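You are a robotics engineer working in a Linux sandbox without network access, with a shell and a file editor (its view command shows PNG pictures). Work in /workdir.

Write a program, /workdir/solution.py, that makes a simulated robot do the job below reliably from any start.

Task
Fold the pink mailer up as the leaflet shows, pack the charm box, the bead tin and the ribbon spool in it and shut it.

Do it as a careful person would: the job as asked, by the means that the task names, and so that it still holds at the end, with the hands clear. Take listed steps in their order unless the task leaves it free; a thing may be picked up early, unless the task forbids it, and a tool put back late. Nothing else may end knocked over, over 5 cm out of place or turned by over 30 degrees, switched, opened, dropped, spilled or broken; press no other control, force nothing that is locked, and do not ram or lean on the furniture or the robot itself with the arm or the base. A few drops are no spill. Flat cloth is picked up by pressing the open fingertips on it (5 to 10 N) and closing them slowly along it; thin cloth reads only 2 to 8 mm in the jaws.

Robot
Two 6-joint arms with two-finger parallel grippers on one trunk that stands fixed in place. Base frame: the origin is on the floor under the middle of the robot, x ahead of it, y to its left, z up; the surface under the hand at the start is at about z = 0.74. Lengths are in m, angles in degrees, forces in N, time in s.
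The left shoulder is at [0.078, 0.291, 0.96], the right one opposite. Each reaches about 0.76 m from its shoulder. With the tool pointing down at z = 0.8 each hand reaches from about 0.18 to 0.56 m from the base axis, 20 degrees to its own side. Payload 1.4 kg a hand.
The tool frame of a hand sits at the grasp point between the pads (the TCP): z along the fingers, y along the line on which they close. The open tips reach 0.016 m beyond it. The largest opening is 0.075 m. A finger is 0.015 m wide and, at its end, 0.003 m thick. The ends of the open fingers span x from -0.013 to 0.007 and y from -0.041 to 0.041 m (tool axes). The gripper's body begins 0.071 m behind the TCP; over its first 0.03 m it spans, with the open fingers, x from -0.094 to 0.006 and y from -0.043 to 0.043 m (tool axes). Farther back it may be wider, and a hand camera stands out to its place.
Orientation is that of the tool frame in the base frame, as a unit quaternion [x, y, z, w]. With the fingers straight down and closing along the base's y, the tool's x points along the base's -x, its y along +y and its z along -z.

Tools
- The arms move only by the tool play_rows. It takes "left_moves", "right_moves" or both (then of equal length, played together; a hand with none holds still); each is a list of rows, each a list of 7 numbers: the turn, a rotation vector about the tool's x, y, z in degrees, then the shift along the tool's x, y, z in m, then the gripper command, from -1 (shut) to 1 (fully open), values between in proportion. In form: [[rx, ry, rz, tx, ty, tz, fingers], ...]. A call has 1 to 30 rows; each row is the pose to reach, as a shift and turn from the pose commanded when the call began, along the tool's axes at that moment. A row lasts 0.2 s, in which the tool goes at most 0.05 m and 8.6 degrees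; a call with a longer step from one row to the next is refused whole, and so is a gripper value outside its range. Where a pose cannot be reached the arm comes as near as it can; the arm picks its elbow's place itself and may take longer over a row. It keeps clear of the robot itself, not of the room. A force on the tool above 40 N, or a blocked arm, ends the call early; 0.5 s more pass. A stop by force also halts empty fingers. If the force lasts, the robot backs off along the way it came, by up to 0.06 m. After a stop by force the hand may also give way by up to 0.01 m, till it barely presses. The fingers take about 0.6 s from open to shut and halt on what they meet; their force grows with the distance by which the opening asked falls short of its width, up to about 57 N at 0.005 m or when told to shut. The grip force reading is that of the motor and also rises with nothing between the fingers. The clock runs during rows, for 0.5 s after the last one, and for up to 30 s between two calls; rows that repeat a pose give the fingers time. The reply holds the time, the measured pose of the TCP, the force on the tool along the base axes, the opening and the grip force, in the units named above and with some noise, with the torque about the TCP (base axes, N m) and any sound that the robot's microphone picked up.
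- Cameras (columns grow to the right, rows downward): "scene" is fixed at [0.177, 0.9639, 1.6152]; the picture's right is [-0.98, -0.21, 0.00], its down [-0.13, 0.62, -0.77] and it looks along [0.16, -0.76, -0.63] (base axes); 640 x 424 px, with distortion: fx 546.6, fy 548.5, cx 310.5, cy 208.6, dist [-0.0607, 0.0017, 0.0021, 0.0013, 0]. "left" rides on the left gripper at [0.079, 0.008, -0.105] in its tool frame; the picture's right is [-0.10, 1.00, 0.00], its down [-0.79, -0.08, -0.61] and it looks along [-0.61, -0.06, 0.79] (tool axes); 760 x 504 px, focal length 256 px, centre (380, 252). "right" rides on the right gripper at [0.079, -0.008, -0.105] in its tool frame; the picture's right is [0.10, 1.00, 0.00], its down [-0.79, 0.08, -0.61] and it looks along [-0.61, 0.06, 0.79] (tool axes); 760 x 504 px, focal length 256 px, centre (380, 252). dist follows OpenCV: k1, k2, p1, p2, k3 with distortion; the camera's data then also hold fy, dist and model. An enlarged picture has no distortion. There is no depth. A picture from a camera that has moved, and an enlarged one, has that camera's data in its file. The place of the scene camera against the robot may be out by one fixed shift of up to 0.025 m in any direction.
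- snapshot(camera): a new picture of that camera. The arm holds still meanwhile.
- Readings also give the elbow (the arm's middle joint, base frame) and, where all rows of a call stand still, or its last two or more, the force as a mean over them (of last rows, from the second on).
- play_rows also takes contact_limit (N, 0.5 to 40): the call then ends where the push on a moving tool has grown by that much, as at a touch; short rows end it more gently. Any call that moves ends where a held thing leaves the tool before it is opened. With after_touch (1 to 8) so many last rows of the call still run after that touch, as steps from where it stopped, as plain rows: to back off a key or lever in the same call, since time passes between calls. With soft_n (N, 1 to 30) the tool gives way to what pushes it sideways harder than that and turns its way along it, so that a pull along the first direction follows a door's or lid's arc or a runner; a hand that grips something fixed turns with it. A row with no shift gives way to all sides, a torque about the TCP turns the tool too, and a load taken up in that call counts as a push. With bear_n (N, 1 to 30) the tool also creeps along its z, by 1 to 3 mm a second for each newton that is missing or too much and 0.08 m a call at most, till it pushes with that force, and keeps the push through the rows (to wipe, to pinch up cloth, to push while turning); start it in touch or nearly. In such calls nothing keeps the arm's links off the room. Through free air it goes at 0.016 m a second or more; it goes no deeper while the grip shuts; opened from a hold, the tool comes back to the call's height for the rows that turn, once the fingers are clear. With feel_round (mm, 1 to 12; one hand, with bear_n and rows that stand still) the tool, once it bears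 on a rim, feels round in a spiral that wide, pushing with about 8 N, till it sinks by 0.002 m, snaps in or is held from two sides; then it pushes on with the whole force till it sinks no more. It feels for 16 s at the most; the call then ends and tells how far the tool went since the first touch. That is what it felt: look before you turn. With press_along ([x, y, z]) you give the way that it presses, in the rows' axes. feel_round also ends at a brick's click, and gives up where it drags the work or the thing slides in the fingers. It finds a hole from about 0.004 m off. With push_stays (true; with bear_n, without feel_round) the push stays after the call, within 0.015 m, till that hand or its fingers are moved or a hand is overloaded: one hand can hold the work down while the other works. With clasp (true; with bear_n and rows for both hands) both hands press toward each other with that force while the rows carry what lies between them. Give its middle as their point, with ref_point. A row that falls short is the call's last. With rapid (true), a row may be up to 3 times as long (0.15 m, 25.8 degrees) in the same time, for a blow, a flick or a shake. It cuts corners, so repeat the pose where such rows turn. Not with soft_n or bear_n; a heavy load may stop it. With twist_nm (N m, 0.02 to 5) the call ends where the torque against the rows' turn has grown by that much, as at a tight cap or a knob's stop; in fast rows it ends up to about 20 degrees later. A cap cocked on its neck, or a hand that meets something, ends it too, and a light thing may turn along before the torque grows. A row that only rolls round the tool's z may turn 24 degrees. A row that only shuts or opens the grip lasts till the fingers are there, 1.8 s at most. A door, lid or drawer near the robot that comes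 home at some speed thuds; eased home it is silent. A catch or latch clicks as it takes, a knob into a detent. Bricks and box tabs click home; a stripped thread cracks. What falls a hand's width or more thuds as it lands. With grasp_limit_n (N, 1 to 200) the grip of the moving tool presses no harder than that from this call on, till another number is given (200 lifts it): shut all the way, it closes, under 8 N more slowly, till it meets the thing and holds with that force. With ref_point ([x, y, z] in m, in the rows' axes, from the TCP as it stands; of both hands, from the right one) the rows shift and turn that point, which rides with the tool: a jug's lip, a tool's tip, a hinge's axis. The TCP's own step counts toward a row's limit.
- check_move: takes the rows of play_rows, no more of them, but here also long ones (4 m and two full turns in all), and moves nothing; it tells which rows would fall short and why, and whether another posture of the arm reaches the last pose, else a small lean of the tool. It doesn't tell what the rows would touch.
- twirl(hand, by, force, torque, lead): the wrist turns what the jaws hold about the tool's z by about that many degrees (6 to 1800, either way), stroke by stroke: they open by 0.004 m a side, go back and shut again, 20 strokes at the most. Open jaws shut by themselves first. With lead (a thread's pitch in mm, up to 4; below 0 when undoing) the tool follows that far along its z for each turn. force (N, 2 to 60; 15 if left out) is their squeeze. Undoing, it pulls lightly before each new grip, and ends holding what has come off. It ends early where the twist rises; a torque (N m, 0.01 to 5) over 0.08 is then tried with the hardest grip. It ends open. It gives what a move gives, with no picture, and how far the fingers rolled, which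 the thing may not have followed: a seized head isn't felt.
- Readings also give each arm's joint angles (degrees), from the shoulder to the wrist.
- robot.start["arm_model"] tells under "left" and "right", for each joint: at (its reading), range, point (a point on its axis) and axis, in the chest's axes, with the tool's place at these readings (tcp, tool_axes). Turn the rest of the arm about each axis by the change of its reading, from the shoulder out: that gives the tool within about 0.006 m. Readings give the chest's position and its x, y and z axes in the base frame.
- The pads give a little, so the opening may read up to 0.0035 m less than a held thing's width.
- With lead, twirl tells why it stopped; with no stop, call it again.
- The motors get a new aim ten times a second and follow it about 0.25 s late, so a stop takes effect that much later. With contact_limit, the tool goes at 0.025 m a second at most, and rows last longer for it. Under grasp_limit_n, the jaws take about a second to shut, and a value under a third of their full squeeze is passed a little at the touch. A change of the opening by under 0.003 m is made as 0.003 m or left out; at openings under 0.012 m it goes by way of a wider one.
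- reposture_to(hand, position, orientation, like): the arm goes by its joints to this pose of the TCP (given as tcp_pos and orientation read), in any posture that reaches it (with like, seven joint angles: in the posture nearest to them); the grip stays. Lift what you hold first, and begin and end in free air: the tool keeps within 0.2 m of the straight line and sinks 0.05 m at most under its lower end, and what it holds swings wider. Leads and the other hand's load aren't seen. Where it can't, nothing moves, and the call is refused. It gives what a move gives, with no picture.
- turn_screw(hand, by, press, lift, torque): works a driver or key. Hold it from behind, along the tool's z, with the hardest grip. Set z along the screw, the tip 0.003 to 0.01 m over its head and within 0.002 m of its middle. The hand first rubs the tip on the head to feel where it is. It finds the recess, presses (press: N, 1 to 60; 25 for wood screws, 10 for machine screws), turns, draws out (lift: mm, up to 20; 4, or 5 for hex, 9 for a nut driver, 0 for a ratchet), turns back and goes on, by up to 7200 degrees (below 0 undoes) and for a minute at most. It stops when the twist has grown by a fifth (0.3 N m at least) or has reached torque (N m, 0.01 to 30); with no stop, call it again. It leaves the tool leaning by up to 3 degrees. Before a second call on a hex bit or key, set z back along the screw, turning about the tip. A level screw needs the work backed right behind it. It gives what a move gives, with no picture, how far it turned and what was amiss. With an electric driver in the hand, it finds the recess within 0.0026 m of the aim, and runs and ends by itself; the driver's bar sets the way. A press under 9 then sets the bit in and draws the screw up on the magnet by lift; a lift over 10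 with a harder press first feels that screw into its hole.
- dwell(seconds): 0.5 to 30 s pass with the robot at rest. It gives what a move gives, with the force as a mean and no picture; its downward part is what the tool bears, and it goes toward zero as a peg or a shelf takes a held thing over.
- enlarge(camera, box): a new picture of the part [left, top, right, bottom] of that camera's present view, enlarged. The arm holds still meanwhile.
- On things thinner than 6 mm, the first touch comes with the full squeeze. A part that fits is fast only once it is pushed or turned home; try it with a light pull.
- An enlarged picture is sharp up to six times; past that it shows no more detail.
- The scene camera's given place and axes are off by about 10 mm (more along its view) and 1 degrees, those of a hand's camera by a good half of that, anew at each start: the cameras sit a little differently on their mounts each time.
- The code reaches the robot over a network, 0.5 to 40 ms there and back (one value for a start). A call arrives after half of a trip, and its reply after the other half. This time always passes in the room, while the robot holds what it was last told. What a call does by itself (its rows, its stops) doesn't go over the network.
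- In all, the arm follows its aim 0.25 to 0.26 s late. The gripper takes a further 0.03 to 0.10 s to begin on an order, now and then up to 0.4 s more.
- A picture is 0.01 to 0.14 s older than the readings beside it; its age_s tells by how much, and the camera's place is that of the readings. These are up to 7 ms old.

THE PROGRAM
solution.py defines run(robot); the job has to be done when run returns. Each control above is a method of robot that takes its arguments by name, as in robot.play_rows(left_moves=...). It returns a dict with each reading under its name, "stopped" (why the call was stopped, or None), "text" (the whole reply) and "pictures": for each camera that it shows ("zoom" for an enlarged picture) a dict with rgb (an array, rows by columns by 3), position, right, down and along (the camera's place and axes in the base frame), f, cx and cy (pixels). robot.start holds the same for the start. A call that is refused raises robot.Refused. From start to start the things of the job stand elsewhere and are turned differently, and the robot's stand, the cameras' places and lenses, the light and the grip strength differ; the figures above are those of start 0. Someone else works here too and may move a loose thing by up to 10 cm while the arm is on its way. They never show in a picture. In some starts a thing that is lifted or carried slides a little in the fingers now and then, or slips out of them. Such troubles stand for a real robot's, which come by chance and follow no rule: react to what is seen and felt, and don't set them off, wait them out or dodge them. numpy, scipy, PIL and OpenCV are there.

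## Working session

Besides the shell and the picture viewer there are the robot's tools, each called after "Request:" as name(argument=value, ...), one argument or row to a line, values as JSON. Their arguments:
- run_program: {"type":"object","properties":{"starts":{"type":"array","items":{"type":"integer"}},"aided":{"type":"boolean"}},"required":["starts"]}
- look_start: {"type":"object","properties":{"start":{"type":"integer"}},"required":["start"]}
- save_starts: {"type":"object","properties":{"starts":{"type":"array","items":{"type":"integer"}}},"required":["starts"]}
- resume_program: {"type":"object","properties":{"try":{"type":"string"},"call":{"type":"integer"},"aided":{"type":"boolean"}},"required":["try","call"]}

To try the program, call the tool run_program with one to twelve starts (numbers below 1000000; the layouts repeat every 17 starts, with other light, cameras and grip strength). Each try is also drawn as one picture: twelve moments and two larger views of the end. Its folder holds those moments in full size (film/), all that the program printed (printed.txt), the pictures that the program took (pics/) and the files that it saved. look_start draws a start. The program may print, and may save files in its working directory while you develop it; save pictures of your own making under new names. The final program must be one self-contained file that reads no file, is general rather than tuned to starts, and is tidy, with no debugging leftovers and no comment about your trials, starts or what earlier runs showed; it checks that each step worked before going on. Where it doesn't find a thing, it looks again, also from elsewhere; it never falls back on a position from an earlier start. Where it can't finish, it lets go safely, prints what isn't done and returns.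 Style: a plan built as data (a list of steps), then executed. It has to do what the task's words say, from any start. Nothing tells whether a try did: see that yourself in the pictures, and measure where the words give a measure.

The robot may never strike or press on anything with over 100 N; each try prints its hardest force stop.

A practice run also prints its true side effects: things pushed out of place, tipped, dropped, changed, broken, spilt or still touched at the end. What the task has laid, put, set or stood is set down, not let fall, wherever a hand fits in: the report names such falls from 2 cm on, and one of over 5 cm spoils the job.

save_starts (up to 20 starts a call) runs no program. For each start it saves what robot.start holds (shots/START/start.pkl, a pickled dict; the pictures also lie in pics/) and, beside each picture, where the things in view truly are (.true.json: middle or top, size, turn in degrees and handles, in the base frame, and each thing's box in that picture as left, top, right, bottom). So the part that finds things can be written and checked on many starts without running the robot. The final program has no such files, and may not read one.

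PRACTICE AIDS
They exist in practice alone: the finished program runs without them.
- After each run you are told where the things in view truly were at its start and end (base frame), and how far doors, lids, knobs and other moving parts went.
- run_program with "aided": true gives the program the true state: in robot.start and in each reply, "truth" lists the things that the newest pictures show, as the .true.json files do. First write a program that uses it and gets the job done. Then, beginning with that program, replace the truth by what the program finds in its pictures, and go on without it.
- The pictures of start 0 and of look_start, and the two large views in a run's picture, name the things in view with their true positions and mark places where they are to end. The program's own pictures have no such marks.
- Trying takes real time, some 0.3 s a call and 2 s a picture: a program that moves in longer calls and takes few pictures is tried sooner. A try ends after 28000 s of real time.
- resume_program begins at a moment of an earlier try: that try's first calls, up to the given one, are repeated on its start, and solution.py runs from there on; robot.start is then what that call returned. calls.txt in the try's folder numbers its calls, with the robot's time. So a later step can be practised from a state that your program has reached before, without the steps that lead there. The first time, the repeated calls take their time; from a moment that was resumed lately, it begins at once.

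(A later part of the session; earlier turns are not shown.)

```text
truly, at the end (base frame, m): pink mailer middle [0.381, -0.242, 0.742], turned -114.0 degrees; charm box middle [0.458, 0.046, 0.752], turned -83.0 degrees; pink mailer inside top [0.384, -0.244, 0.743], turned -114.0 degrees; bead tin middle [0.548, 0.051, 0.752], turned -97.0 degrees; ribbon spool middle [0.638, 0.056, 0.752], turned -72.0 degrees; pink mailer left front ear middle [0.346, -0.1, 0.742], turned to 0.0 degrees (shut 90.0, open 0.0); pink mailer right wall top middle [0.316, -0.389, 0.742], turned to -0.0 degrees (shut 90.0, open 0.0); pink mailer right inner wall middle [0.303, -0.42, 0.742], turned to -0.0 degrees (shut 90.0, open 0.0); pink mailer right back ear middle [0.416, -0.385, 0.742], turned to 0.1 degrees (shut 90.0, open 0.0); pink mailer right outer wall middle [0.33, -0.357, 0.742], turned to 0.0 degrees (shut 90.0, open 0.0); pink mailer left outer wall middle [0.431, -0.128, 0.742], turned to 0.5 degrees (shut 90.0, open 0.0); pink mailer left wall top middle [0.445, -0.096, 0.742], turned to -0.1 degrees (shut 90.0, open 0.0); pink mailer left inner wall middle [0.459, -0.065, 0.742], turned to 0.1 degrees (shut 90.0, open 0.0); pink mailer front wall middle [0.298, -0.206, 0.742], turned to 0.0 degrees (shut 90.0, open 0.0); pink mailer right lid wing middle [0.503, -0.411, 0.742], turned to 0.1 degrees (shut 90.0, open 0.0); pink mailer right front ear middle [0.252, -0.313, 0.741], turned to -0.1 degrees (shut 90.0, open 0.0)
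truly, parts that move: pink mailer front wall turns from 90 (shut) to 0 (open) degrees: 0 at the start, 0 to 0.1 on the way, 0 at the end; pink mailer right front ear turns from 90 (shut) to 0 (open) degrees: -0 at the start, -0.1 to -0 on the way, -0.1 at the end; pink mailer left front ear turns from 90 (shut) to 0 (open) degrees: -0 at the start, -0 to -0 on the way, 0 at the end; pink mailer right outer wall turns from 90 (shut) to 0 (open) degrees: -0 at the start, -0 to -0 on the way, 0 at the end; pink mailer left outer wall turns from 90 (shut) to 0 (open) degrees: -0 at the start, -0 to 0.6 on the way, 0.5 at the end; pink mailer right wall top turns from 90 (shut) to 0 (open) degrees: 0 at the start, 0 to 0 on the way, -0 at the end; pink mailer back wall turns from 90 (shut) to 0 (open) degrees: -0 at the start, -0 to -0 on the way, -0 at the end; pink mailer left wall top turns from 90 (shut) to 0 (open) degrees: 0 at the start, -0.1 to 0 on the way, -0.1 at the end
Could not pry the front of the blank up. Not done: pry the front of the blank up; start the back crease; fold the front wall up; fold the back wall up; fold the right ears in; fold the left ears in; r

start 39: the program ran to its end; ended at 946 s after 1046 calls; force stops 0; side effects: none; picture: runs/096_start39/film.png
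truly, at the start (base frame, m): pink mailer middle [0.421, -0.225, 0.741], turned -114.0 degrees; charm box middle [0.601, 0.13, 0.752], turned 104.0 degrees; pink mailer inside top [0.425, -0.227, 0.743], turned -114.0 degrees; bead tin middle [0.512, 0.115, 0.752], turned 90.0 degrees; ribbon spool middle [0.423, 0.099, 0.752], turned 115.0 degrees; pink mailer front wall middle [0.338, -0.189, 0.741], turned to 0.0 degrees (shut 90.0, open 0.0); pink mailer right front ear middle [0.293, -0.296, 0.741], turned to -0.0 degrees (shut 90.0, open 0.0); pink mailer right outer wall middle [0.371, -0.34, 0.741], turned to -0.0 degrees (shut 90.0, open 0.0); pink mailer left front ear middle [0.386, -0.083, 0.741], turned to -0.0 degrees (shut 90.0, open 0.0); pink mailer right wall top middle [0.357, -0.372, 0.741], turned to 0.0 degrees (shut 90.0, open 0.0); pink mailer left outer wall middle [0.471, -0.111, 0.741], turned to -0.0 degrees (shut 90.0, open 0.0); pink mailer back wall middle [0.504, -0.262, 0.741], turned to -0.0 degrees (shut 90.0, open 0.0); pink mailer right inner wall middle [0.343, -0.403, 0.741], turned to 0.0 degrees (shut 90.0, open 0.0); pink mailer right back ear middle [0.456, -0.368, 0.741], turned to 0.0 degrees (shut 90.0, open 0.0); pink mailer left wall top middle [0.485, -0.079, 0.741], turned to 0.0 degrees (shut 90.0, open 0.0); pink mailer left back ear middle [0.549, -0.155, 0.741], turned to 0.0 degrees (shut 90.0, open 0.0)
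truly, at the end (base frame, m): pink mailer middle [0.466, -0.1, 0.742], turned -103.0 degrees; pink mailer right wall top middle [0.446, -0.188, 0.805], turned to 81.7 degrees (shut 90.0, open 0.0); pink mailer left wall top middle [0.486, -0.012, 0.804], turned to 94.9 degrees (shut 90.0, open 0.0); pink mailer right lid wing middle [0.448, -0.18, 0.779], turned to 89.0 degrees (shut 90.0, open 0.0); pink mailer left lid wing middle [0.484, -0.019, 0.779], turned to 88.0 degrees (shut 90.0, open 0.0); pink mailer right outer wall middle [0.445, -0.191, 0.773], turned to 89.6 degrees (shut 90.0, open 0.0); pink mailer right inner wall middle [0.447, -0.184, 0.774], turned to 97.6 degrees (shut 90.0, open 0.0); pink mailer left outer wall middle [0.486, -0.009, 0.773], turned to 89.6 degrees (shut 90.0, open 0.0); pink mailer left inner wall middle [0.485, -0.015, 0.773], turned to 85.4 degrees (shut 90.0, open 0.0); pink mailer lid middle [0.466, -0.1, 0.802], turned to 91.1 degrees (shut 90.0, open 0.0); pink mailer front wall middle [0.408, -0.087, 0.773], turned to 89.2 degrees (shut 90.0, open 0.0); order tray middle [0.512, 0.115, 0.744], turned 100.0 degrees; pink mailer tuck flap middle [0.411, -0.087, 0.772], turned to 88.5 degrees (shut 90.0, open 0.0); pink mailer back wall middle [0.523, -0.113, 0.773], turned to 91.2 degrees (shut 90.0, open 0.0)
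truly, parts that move: pink mailer front wall turns from 90 (shut) to 0 (open) degrees: 0 at the start, -0.3 to 147.1 on the way, 89.2 at the end; pink mailer right front ear turns from 90 (shut) to 0 (open) degrees: -0 at the start, -25.3 to 172 on the way, 89.5 at the end; pink mailer right outer wall turns from 90 (shut) to 0 (open) degrees: -0 at the start, -0 to 90.7 on the way, 89.6 at the end; pink mailer left front ear turns from 90 (shut) to 0 (open) degrees: -0 at the start, -25.3 to 170.1 on the way, 89.5 at the end; pink mailer right wall top turns from 90 (shut) to 0 (open) degrees: 0 at the start, 0 to 98.4 on the way, 81.7 at the end; pink mailer left outer wall turns from 90 (shut) to 0 (open) degrees: -0 at the start, -0 to 90.7 on the way, 89.6 at the end; pink mailer back wall turns from 90 (shut) to 0 (open) degrees: -0 at the start, -0 to 143.2 on the way, 91.2 at the end; pink mailer right inner wall turns from 90 (shut) to 0 (open) degrees: 0 at the start, 0 to 110.6 on the way, 97.6 at the end
The mailer is folded, packed and shut.

start 41: the program ran to its end; ended at 896 s after 957 calls; force stops 0; side effects: none; picture: runs/096_start41/film.png
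truly, at the start (base frame, m): pink mailer middle [0.389, -0.14, 0.741], turned -85.0 degrees; charm box middle [0.302, 0.163, 0.752], turned -80.0 degrees; pink mailer inside top [0.393, -0.139, 0.743], turned -85.0 degrees; bead tin middle [0.392, 0.172, 0.752], turned -94.0 degrees; ribbon spool middle [0.481, 0.182, 0.752], turned -69.0 degrees; order tray middle [0.392, 0.172, 0.744], turned -84.0 degrees; pink mailer front wall middle [0.299, -0.148, 0.741], turned to 0.0 degrees (shut 90.0, open 0.0); pink mailer right front ear middle [0.31, -0.264, 0.741], turned to -0.0 degrees (shut 90.0, open 0.0); pink mailer right outer wall middle [0.4, -0.264, 0.741], turned to -0.0 degrees (shut 90.0, open 0.0); pink mailer back wall middle [0.479, -0.131, 0.741], turned to -0.0 degrees (shut 90.0, open 0.0); pink mailer left inner wall middle [0.371, 0.054, 0.741], turned to 0.0 degrees (shut 90.0, open 0.0); pink mailer right wall top middle [0.403, -0.299, 0.741], turned to 0.0 degrees (shut 90.0, open 0.0); pink mailer left front ear middle [0.289, -0.032, 0.741], turned to -0.0 degrees (shut 90.0, open 0.0); pink mailer left outer wall middle [0.377, -0.015, 0.741], turned to -0.0 degrees (shut 90.0, open 0.0); pink mailer right back ear middle [0.488, -0.247, 0.741], turned to 0.0 degrees (shut 90.0, open 0.0); pink mailer left wall top middle [0.374, 0.019, 0.741], turned to 0.0 degrees (shut 90.0, open 0.0)
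truly, at the end (base frame, m): pink mailer middle [0.467, -0.094, 0.741], turned -101.0 degrees; pink mailer right wall top middle [0.449, -0.182, 0.805], turned to 82.4 degrees (shut 90.0, open 0.0); pink mailer left wall top middle [0.485, -0.005, 0.804], turned to 94.0 degrees (shut 90.0, open 0.0); pink mailer right lid wing middle [0.451, -0.175, 0.779], turned to 89.0 degrees (shut 90.0, open 0.0); pink mailer right outer wall middle [0.448, -0.185, 0.773], turned to 89.6 degrees (shut 90.0, open 0.0); pink mailer right inner wall middle [0.449, -0.178, 0.774], turned to 96.9 degrees (shut 90.0, open 0.0); pink mailer left lid wing middle [0.484, -0.013, 0.779], turned to 89.0 degrees (shut 90.0, open 0.0); pink mailer left outer wall middle [0.485, -0.002, 0.773], turned to 89.6 degrees (shut 90.0, open 0.0); pink mailer left inner wall middle [0.484, -0.009, 0.773], turned to 85.3 degrees (shut 90.0, open 0.0); pink mailer lid middle [0.467, -0.094, 0.802], turned to 91.1 degrees (shut 90.0, open 0.0); pink mailer front wall middle [0.408, -0.082, 0.773], turned to 89.2 degrees (shut 90.0, open 0.0); pink mailer back wall middle [0.524, -0.105, 0.773], turned to 91.2 degrees (shut 90.0, open 0.0); pink mailer tuck flap middle [0.411, -0.082, 0.772], turned to 88.5 degrees (shut 90.0, open 0.0); order tray middle [0.392, 0.172, 0.744], turned -84.0 degrees; letter v block middle [0.575, -0.585, 0.756], turned -89.0 degrees
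truly, parts that move: pink mailer front wall turns from 90 (shut) to 0 (open) degrees: 0 at the start, -0.3 to 147 on the way, 89.2 at the end; pink mailer right front ear turns from 90 (shut) to 0 (open) degrees: -0 at the start, -25.1 to 172 on the way, 89.5 at the end; pink mailer right outer wall turns from 90 (shut) to 0 (open) degrees: -0 at the start, -0 to 90.7 on the way, 89.6 at the end; pink mailer back wall turns from 90 (shut) to 0 (open) degrees: -0 at the start, -0 to 143.7 on the way, 91.2 at the end; pink mailer left inner wall turns from 90 (shut) to 0 (open) degrees: 0 at the start, 0 to 100.6 on the way, 85.3 at the end; pink mailer right wall top turns from 90 (shut) to 0 (open) degrees: 0 at the start, -0.1 to 98.8 on the way, 82.4 at the end; pink mailer left front ear turns from 90 (shut) to 0 (open) degrees: -0 at the start, -25.1 to 172 on the way, 89.5 at the end; pink mailer left outer wall turns from 90 (shut) to 0 (open) degrees: -0 at the start, -0 to 90.7 on the way, 89.6 at the end
The mailer is folded, packed and shut.

start 43: the program ran to its end; ended at 880 s after 936 calls; force stops 1, the hardest at 40 N; side effects: none; picture: runs/096_start43/film.png
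truly, at the start (base frame, m): pink mailer middle [0.285, -0.196, 0.741], turned -85.0 degrees; charm box middle [0.269, 0.191, 0.752], turned -101.0 degrees; pink mailer inside top [0.289, -0.195, 0.743], turned -85.0 degrees; bead tin middle [0.356, 0.168, 0.752], turned -115.0 degrees; ribbon spool middle [0.443, 0.145, 0.752], turned -90.0 degrees; order tray middle [0.356, 0.168, 0.744], turned -105.0 degrees; pink mailer left outer wall middle [0.275, -0.071, 0.741], turned to -0.0 degrees (shut 90.0, open 0.0); pink mailer back wall middle [0.375, -0.189, 0.741], turned to -0.0 degrees (shut 90.0, open 0.0); pink mailer front wall middle [0.195, -0.203, 0.741], turned to 0.0 degrees (shut 90.0, open 0.0); pink mailer left back ear middle [0.365, -0.073, 0.741], turned to 0.0 degrees (shut 90.0, open 0.0); pink mailer left wall top middle [0.272, -0.036, 0.741], turned to 0.0 degrees (shut 90.0, open 0.0); pink mailer left front ear middle [0.187, -0.087, 0.741], turned to -0.0 degrees (shut 90.0, open 0.0); pink mailer left inner wall middle [0.27, -0.002, 0.741], turned to 0.0 degrees (shut 90.0, open 0.0); pink mailer right outer wall middle [0.295, -0.32, 0.741], turned to -0.0 degrees (shut 90.0, open 0.0); pink mailer lid middle [0.464, -0.182, 0.741], turned to -0.0 degrees (shut 90.0, open 0.0); pink mailer right back ear middle [0.383, -0.304, 0.741], turned to 0.0 degrees (shut 90.0, open 0.0)
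truly, at the end (base frame, m): pink mailer middle [0.464, -0.094, 0.741], turned -103.0 degrees; pink mailer right wall top middle [0.443, -0.182, 0.805], turned to 82.6 degrees (shut 90.0, open 0.0); pink mailer left wall top middle [0.484, -0.006, 0.804], turned to 93.8 degrees (shut 90.0, open 0.0); pink mailer left lid wing middle [0.483, -0.014, 0.779], turned to 89.0 degrees (shut 90.0, open 0.0); pink mailer right lid wing middle [0.445, -0.174, 0.779], turned to 89.0 degrees (shut 90.0, open 0.0); pink mailer right outer wall middle [0.442, -0.185, 0.773], turned to 89.6 degrees (shut 90.0, open 0.0); pink mailer left outer wall middle [0.485, -0.003, 0.773], turned to 89.6 degrees (shut 90.0, open 0.0); pink mailer right inner wall middle [0.444, -0.178, 0.774], turned to 96.7 degrees (shut 90.0, open 0.0); pink mailer left inner wall middle [0.484, -0.01, 0.773], turned to 85.5 degrees (shut 90.0, open 0.0); pink mailer lid middle [0.464, -0.094, 0.802], turned to 91.1 degrees (shut 90.0, open 0.0); pink mailer front wall middle [0.406, -0.08, 0.773], turned to 89.2 degrees (shut 90.0, open 0.0); pink mailer tuck flap middle [0.409, -0.081, 0.772], turned to 88.5 degrees (shut 90.0, open 0.0); pink mailer back wall middle [0.521, -0.107, 0.773], turned to 91.2 degrees (shut 90.0, open 0.0); order tray middle [0.356, 0.168, 0.744], turned -105.0 degrees; mailer leaflet middle [0.798, -0.002, 0.873], turned -89.0 degrees; heart block middle [0.46, -0.585, 0.756], turned -82.0 degrees
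truly, parts that move: pink mailer left outer wall turns from 90 (shut) to 0 (open) degrees: -0 at the start, -0 to 90.7 on the way, 89.6 at the end; pink mailer back wall turns from 90 (shut) to 0 (open) degrees: -0 at the start, -0 to 146 on the way, 91.2 at the end; pink mailer front wall turns from 90 (shut) to 0 (open) degrees: 0 at the start, 0 to 146.4 on the way, 89.2 at the end; pink mailer left back ear turns from 90 (shut) to 0 (open) degrees: 0 at the start, -22.9 to 171.3 on the way, 89.5 at the end; pink mailer left wall top turns from 90 (shut) to 0 (open) degrees: 0 at the start, 0 to 99 on the way, 93.8 at the end; pink mailer left front ear turns from 90 (shut) to 0 (open) degrees: -0 at the start, -23.4 to 168.7 on the way, 89.5 at the end; pink mailer left inner wall turns from 90 (shut) to 0 (open) degrees: 0 at the start, 0 to 110.4 on the way, 85.5 at the end; pink mailer right outer wall turns from 90 (shut) to 0 (open) degrees: -0 at the start, -0 to 90.7 on the way, 89.6 at the end
The mailer is folded, packed and shut.

start 46: the program ran to its end; ended at 892 s after 950 calls; force stops 0; side effects: none; picture: runs/096_start46/film.png
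truly, at the start (base frame, m): pink mailer middle [0.435, -0.154, 0.741], turned -120.0 degrees; charm box middle [0.369, 0.165, 0.752], turned -85.0 degrees; pink mailer inside top [0.438, -0.156, 0.743], turned -120.0 degrees; bead tin middle [0.459, 0.166, 0.752], turned -99.0 degrees; ribbon spool middle [0.549, 0.167, 0.752], turned -74.0 degrees; pink mailer front wall middle [0.356, -0.109, 0.741], turned to 0.0 degrees (shut 90.0, open 0.0); pink mailer right front ear middle [0.299, -0.211, 0.741], turned to -0.0 degrees (shut 90.0, open 0.0); pink mailer right outer wall middle [0.373, -0.263, 0.741], turned to -0.0 degrees (shut 90.0, open 0.0); pink mailer right wall top middle [0.355, -0.293, 0.741], turned to 0.0 degrees (shut 90.0, open 0.0); pink mailer left front ear middle [0.415, -0.009, 0.741], turned to -0.0 degrees (shut 90.0, open 0.0); pink mailer right inner wall middle [0.338, -0.323, 0.741], turned to 0.0 degrees (shut 90.0, open 0.0); pink mailer left outer wall middle [0.497, -0.045, 0.741], turned to -0.0 degrees (shut 90.0, open 0.0); pink mailer back wall middle [0.513, -0.199, 0.741], turned to -0.0 degrees (shut 90.0, open 0.0); pink mailer right back ear middle [0.454, -0.299, 0.741], turned to 0.0 degrees (shut 90.0, open 0.0); pink mailer left wall top middle [0.514, -0.015, 0.741], turned to 0.0 degrees (shut 90.0, open 0.0); pink mailer left back ear middle [0.57, -0.097, 0.741], turned to 0.0 degrees (shut 90.0, open 0.0)
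truly, at the end (base frame, m): pink mailer middle [0.468, -0.093, 0.741], turned -98.0 degrees; charm box middle [0.461, -0.142, 0.751], turned 174.0 degrees; pink mailer left wall top middle [0.481, -0.004, 0.804], turned to 93.9 degrees (shut 90.0, open 0.0); pink mailer right wall top middle [0.455, -0.182, 0.805], turned to 80.9 degrees (shut 90.0, open 0.0); pink mailer left lid wing middle [0.481, -0.011, 0.779], turned to 89.0 degrees (shut 90.0, open 0.0); pink mailer left outer wall middle [0.482, 0.0, 0.773], turned to 89.6 degrees (shut 90.0, open 0.0); pink mailer right lid wing middle [0.456, -0.174, 0.779], turned to 89.0 degrees (shut 90.0, open 0.0); pink mailer right outer wall middle [0.454, -0.185, 0.773], turned to 89.6 degrees (shut 90.0, open 0.0); pink mailer left inner wall middle [0.481, -0.007, 0.773], turned to 85.5 degrees (shut 90.0, open 0.0); pink mailer right inner wall middle [0.455, -0.178, 0.775], turned to 98.4 degrees (shut 90.0, open 0.0); pink mailer lid middle [0.468, -0.093, 0.802], turned to 91.1 degrees (shut 90.0, open 0.0); order tray middle [0.459, 0.166, 0.744], turned -89.0 degrees; pink mailer front wall middle [0.409, -0.084, 0.773], turned to 89.2 degrees (shut 90.0, open 0.0); pink mailer tuck flap middle [0.412, -0.085, 0.772], turned to 88.5 degrees (shut 90.0, open 0.0); pink mailer back wall middle [0.526, -0.101, 0.773], turned to 91.2 degrees (shut 90.0, open 0.0)
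truly, parts that move: pink mailer front wall turns from 90 (shut) to 0 (open) degrees: 0 at the start, -0.1 to 146.5 on the way, 89.2 at the end; pink mailer right front ear turns from 90 (shut) to 0 (open) degrees: -0 at the start, -23.7 to 172 on the way, 89.5 at the end; pink mailer right outer wall turns from 90 (shut) to 0 (open) degrees: -0 at the start, -0 to 90.7 on the way, 89.6 at the end; pink mailer right wall top turns from 90 (shut) to 0 (open) degrees: 0 at the start, 0 to 98.8 on the way, 80.9 at the end; pink mailer left front ear turns from 90 (shut) to 0 (open) degrees: -0 at the start, -23.7 to 172 on the way, 89.5 at the end; pink mailer right inner wall turns from 90 (shut) to 0 (open) degrees: 0 at the start, 0 to 110.5 on the way, 98.4 at the end; pink mailer left outer wall turns from 90 (shut) to 0 (open) degrees: -0 at the start, -0 to 90.7 on the way, 89.6 at the end; pink mailer back wall turns from 90 (shut) to 0 (open) degrees: -0 at the start, -0 to 143.1 on the way, 91.2 at the end
The mailer is folded, packed and shut.

start 48: the program ran to its end; ended at 878 s after 951 calls; force stops 0; side effects: none; picture: runs/096_start48/film.png
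truly, at the start (base frame, m): pink mailer middle [0.275, -0.115, 0.741], turned -127.0 degrees; charm box middle [0.271, 0.158, 0.752], turned -84.0 degrees; pink mailer inside top [0.279, -0.118, 0.743], turned -127.0 degrees; bead tin middle [0.361, 0.162, 0.752], turned -98.0 degrees; ribbon spool middle [0.45, 0.165, 0.752], turned -73.0 degrees; order tray middle [0.361, 0.162, 0.744], turned -88.0 degrees; pink mailer left inner wall middle [0.391, 0.041, 0.741], turned to 0.0 degrees (shut 90.0, open 0.0); pink mailer left front ear middle [0.273, 0.031, 0.741], turned to -0.0 degrees (shut 90.0, open 0.0); pink mailer left wall top middle [0.371, 0.013, 0.741], turned to 0.0 degrees (shut 90.0, open 0.0); pink mailer front wall middle [0.203, -0.061, 0.741], turned to 0.0 degrees (shut 90.0, open 0.0); pink mailer left outer wall middle [0.35, -0.015, 0.741], turned to -0.0 degrees (shut 90.0, open 0.0); pink mailer back wall middle [0.348, -0.169, 0.741], turned to -0.0 degrees (shut 90.0, open 0.0); pink mailer right front ear middle [0.135, -0.155, 0.741], turned to -0.0 degrees (shut 90.0, open 0.0); pink mailer right outer wall middle [0.201, -0.216, 0.741], turned to -0.0 degrees (shut 90.0, open 0.0); pink mailer left back ear middle [0.416, -0.075, 0.741], turned to 0.0 degrees (shut 90.0, open 0.0); pink mailer right back ear middle [0.278, -0.262, 0.741], turned to 0.0 degrees (shut 90.0, open 0.0)
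truly, at the end (base frame, m): pink mailer middle [0.467, -0.083, 0.741], turned -98.0 degrees; pink mailer left wall top middle [0.479, 0.006, 0.804], turned to 93.7 degrees (shut 90.0, open 0.0); pink mailer right wall top middle [0.454, -0.173, 0.805], turned to 83.6 degrees (shut 90.0, open 0.0); pink mailer left lid wing middle [0.479, -0.002, 0.781], turned to 89.0 degrees (shut 90.0, open 0.0); pink mailer right lid wing middle [0.455, -0.165, 0.781], turned to 89.0 degrees (shut 90.0, open 0.0); pink mailer left outer wall middle [0.48, 0.009, 0.773], turned to 89.6 degrees (shut 90.0, open 0.0); pink mailer left inner wall middle [0.479, 0.002, 0.773], turned to 85.6 degrees (shut 90.0, open 0.0); pink mailer right outer wall middle [0.454, -0.176, 0.773], turned to 89.6 degrees (shut 90.0, open 0.0); pink mailer right inner wall middle [0.455, -0.169, 0.774], turned to 95.7 degrees (shut 90.0, open 0.0); pink mailer lid middle [0.467, -0.083, 0.804], turned to 89.9 degrees (shut 90.0, open 0.0); pink mailer tuck flap middle [0.411, -0.075, 0.775], turned to 89.7 degrees (shut 90.0, open 0.0); pink mailer front wall middle [0.408, -0.075, 0.773], turned to 89.1 degrees (shut 90.0, open 0.0); order tray middle [0.361, 0.162, 0.744], turned -88.0 degrees; pink mailer back wall middle [0.525, -0.092, 0.773], turned to 90.7 degrees (shut 90.0, open 0.0); mailer leaflet middle [0.784, 0.012, 0.873], turned -86.0 degrees
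truly, parts that move: pink mailer left inner wall turns from 90 (shut) to 0 (open) degrees: 0 at the start, 0 to 109.4 on the way, 85.6 at the end; pink mailer left front ear turns from 90 (shut) to 0 (open) degrees: -0 at the start, -23.8 to 169.5 on the way, 89.5 at the end; pink mailer left wall top turns from 90 (shut) to 0 (open) degrees: 0 at the start, 0 to 99 on the way, 93.7 at the end; pink mailer front wall turns from 90 (shut) to 0 (open) degrees: 0 at the start, -0.2 to 146.5 on the way, 89.1 at the end; pink mailer left outer wall turns from 90 (shut) to 0 (open) degrees: -0 at the start, -0 to 90.7 on the way, 89.6 at the end; pink mailer back wall turns from 90 (shut) to 0 (open) degrees: -0 at the start, -0 to 145.2 on the way, 90.7 at the end; pink mailer right front ear turns from 90 (shut) to 0 (open) degrees: -0 at the start, -23.8 to 172 on the way, 89.5 at the end; pink mailer right outer wall turns from 90 (shut) to 0 (open) degrees: -0 at the start, -0 to 90.7 on the way, 89.6 at the end
The mailer is folded, packed and shut.

start 49: the program ran to its end; ended at 638 s after 596 calls; force stops 0; side effects: none; picture: runs/096_start49/film.png
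truly, at the start (base frame, m): pink mailer middle [0.35, -0.231, 0.741], turned -85.0 degrees; charm box middle [0.353, 0.071, 0.752], turned -70.0 degrees; pink mailer inside top [0.354, -0.231, 0.743], turned -85.0 degrees; bead tin middle [0.44, 0.096, 0.752], turned -84.0 degrees; ribbon spool middle [0.526, 0.121, 0.752], turned -59.0 degrees; pink mailer front wall middle [0.26, -0.24, 0.741], turned to 0.0 degrees (shut 90.0, open 0.0); pink mailer left front ear middle [0.251, -0.124, 0.741], turned to -0.0 degrees (shut 90.0, open 0.0); pink mailer left outer wall middle [0.339, -0.107, 0.741], turned to -0.0 degrees (shut 90.0, open 0.0); pink mailer left wall top middle [0.335, -0.072, 0.741], turned to 0.0 degrees (shut 90.0, open 0.0); pink mailer left inner wall middle [0.332, -0.038, 0.741], turned to 0.0 degrees (shut 90.0, open 0.0); pink mailer back wall middle [0.44, -0.223, 0.741], turned to -0.0 degrees (shut 90.0, open 0.0); pink mailer left back ear middle [0.428, -0.108, 0.741], turned to 0.0 degrees (shut 90.0, open 0.0); pink mailer right front ear middle [0.272, -0.355, 0.741], turned to -0.0 degrees (shut 90.0, open 0.0); pink mailer right outer wall middle [0.361, -0.356, 0.741], turned to -0.0 degrees (shut 90.0, open 0.0); pink mailer right wall top middle [0.365, -0.391, 0.741], turned to 0.0 degrees (shut 90.0, open 0.0); pink mailer right back ear middle [0.449, -0.339, 0.741], turned to 0.0 degrees (shut 90.0, open 0.0)
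truly, at the end (base frame, m): pink mailer middle [0.372, -0.239, 0.741], turned -87.0 degrees; charm box middle [0.353, 0.088, 0.752], turned -74.0 degrees; pink mailer inside top [0.376, -0.239, 0.743], turned -87.0 degrees; bead tin middle [0.44, 0.108, 0.752], turned -88.0 degrees; ribbon spool middle [0.529, 0.126, 0.752], turned -63.0 degrees; pink mailer left lid wing middle [0.461, -0.128, 0.856], turned to 1.4 degrees (shut 90.0, open 0.0); pink mailer right lid wing middle [0.474, -0.338, 0.855], turned to 0.1 degrees (shut 90.0, open 0.0); pink mailer tuck flap middle [0.506, -0.231, 0.931], turned to 0.0 degrees (shut 90.0, open 0.0); pink mailer lid middle [0.467, -0.233, 0.855], turned to -17.8 degrees (shut 90.0, open 0.0); pink mailer left back ear middle [0.405, -0.152, 0.775], turned to 100.9 degrees (shut 90.0, open 0.0); pink mailer left front ear middle [0.333, -0.155, 0.773], turned to 99.6 degrees (shut 90.0, open 0.0); pink mailer right front ear middle [0.343, -0.326, 0.773], turned to 101.0 degrees (shut 90.0, open 0.0); pink mailer right back ear middle [0.415, -0.322, 0.775], turned to 99.8 degrees (shut 90.0, open 0.0); pink mailer left wall top middle [0.362, -0.079, 0.742], turned to -0.0 degrees (shut 90.0, open 0.0); pink mailer left inner wall middle [0.36, -0.045, 0.742], turned to -0.0 degrees (shut 90.0, open 0.0); pink mailer left outer wall middle [0.364, -0.114, 0.742], turned to 0.0 degrees (shut 90.0, open 0.0)
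truly, parts that move: pink mailer front wall turns from 90 (shut) to 0 (open) degrees: 0 at the start, -0.3 to 146.6 on the way, 87.6 at the end; pink mailer left front ear turns from 90 (shut) to 0 (open) degrees: -0 at the start, -23.8 to 170 on the way, 99.6 at the end; pink mailer left outer wall turns from 90 (shut) to 0 (open) degrees: -0 at the start, -0 to 1.2 on the way, 0 at the end; pink mailer left wall top turns from 90 (shut) to 0 (open) degrees: 0 at the start, -0.1 to 0 on the way, -0 at the end; pink mailer left inner wall turns from 90 (shut) to 0 (open) degrees: 0 at the start, 0 to 0 on the way, -0 at the end; pink mailer back wall turns from 90 (shut) to 0 (open) degrees: -0 at the start, -0 to 143.4 on the way, 80.7 at the end; pink mailer left back ear turns from 90 (shut) to 0 (open) degrees: 0 at the start, -16.1 to 172 on the way, 100.9 at the end; pink mailer right front ear turns from 90 (shut) to 0 (open) degrees: -0 at the start, -23.8 to 172 on the way, 101 at the end
Could not stand both walls upright. Not done: roll the right side wall over and lock it; roll the left side wall over and lock it; pack the charm box; pack the bead tin; pack the ribbon spool; fold th
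```

```bash
cd /workdir; ls; wc -l src/*.py; ls runs | tail -30
```

```text
ba0.py
cal0.py
cal1.py
cal2.py
dev
dry.sh
fr.py
geo0.py
lg.sh
mont.py
old
pics
rect0.py
rs.sh
runs
shots
sm.sh
solution.py
src
start0
t_guess.py
tl.sh
   125 src/a_geom.py
   267 src/b_arm.py
    64 src/c_box.py
   113 src/c_vision.py
   126 src/d_blank.py
   197 src/e_track.py
    73 src/f_items.py
   257 src/g_bench.py
   341 src/h_fold.py
   200 src/i_pack.py
   130 src/j_shut.py
    84 src/z_plan.py
  1977 total
093_start22
093_start24
093_start25
093_start31
093_start32
094_start19
094_start20
094_start22
094_start23
094_start25
094_start26
094_start27
094_start28
094_start29
094_start30
094_start32
094_start33
095_start20
096_start28
096_start33
096_start34
096_start35
096_start36
096_start38
096_start39
096_start41
096_start43
096_start46
096_start48
096_start49
```

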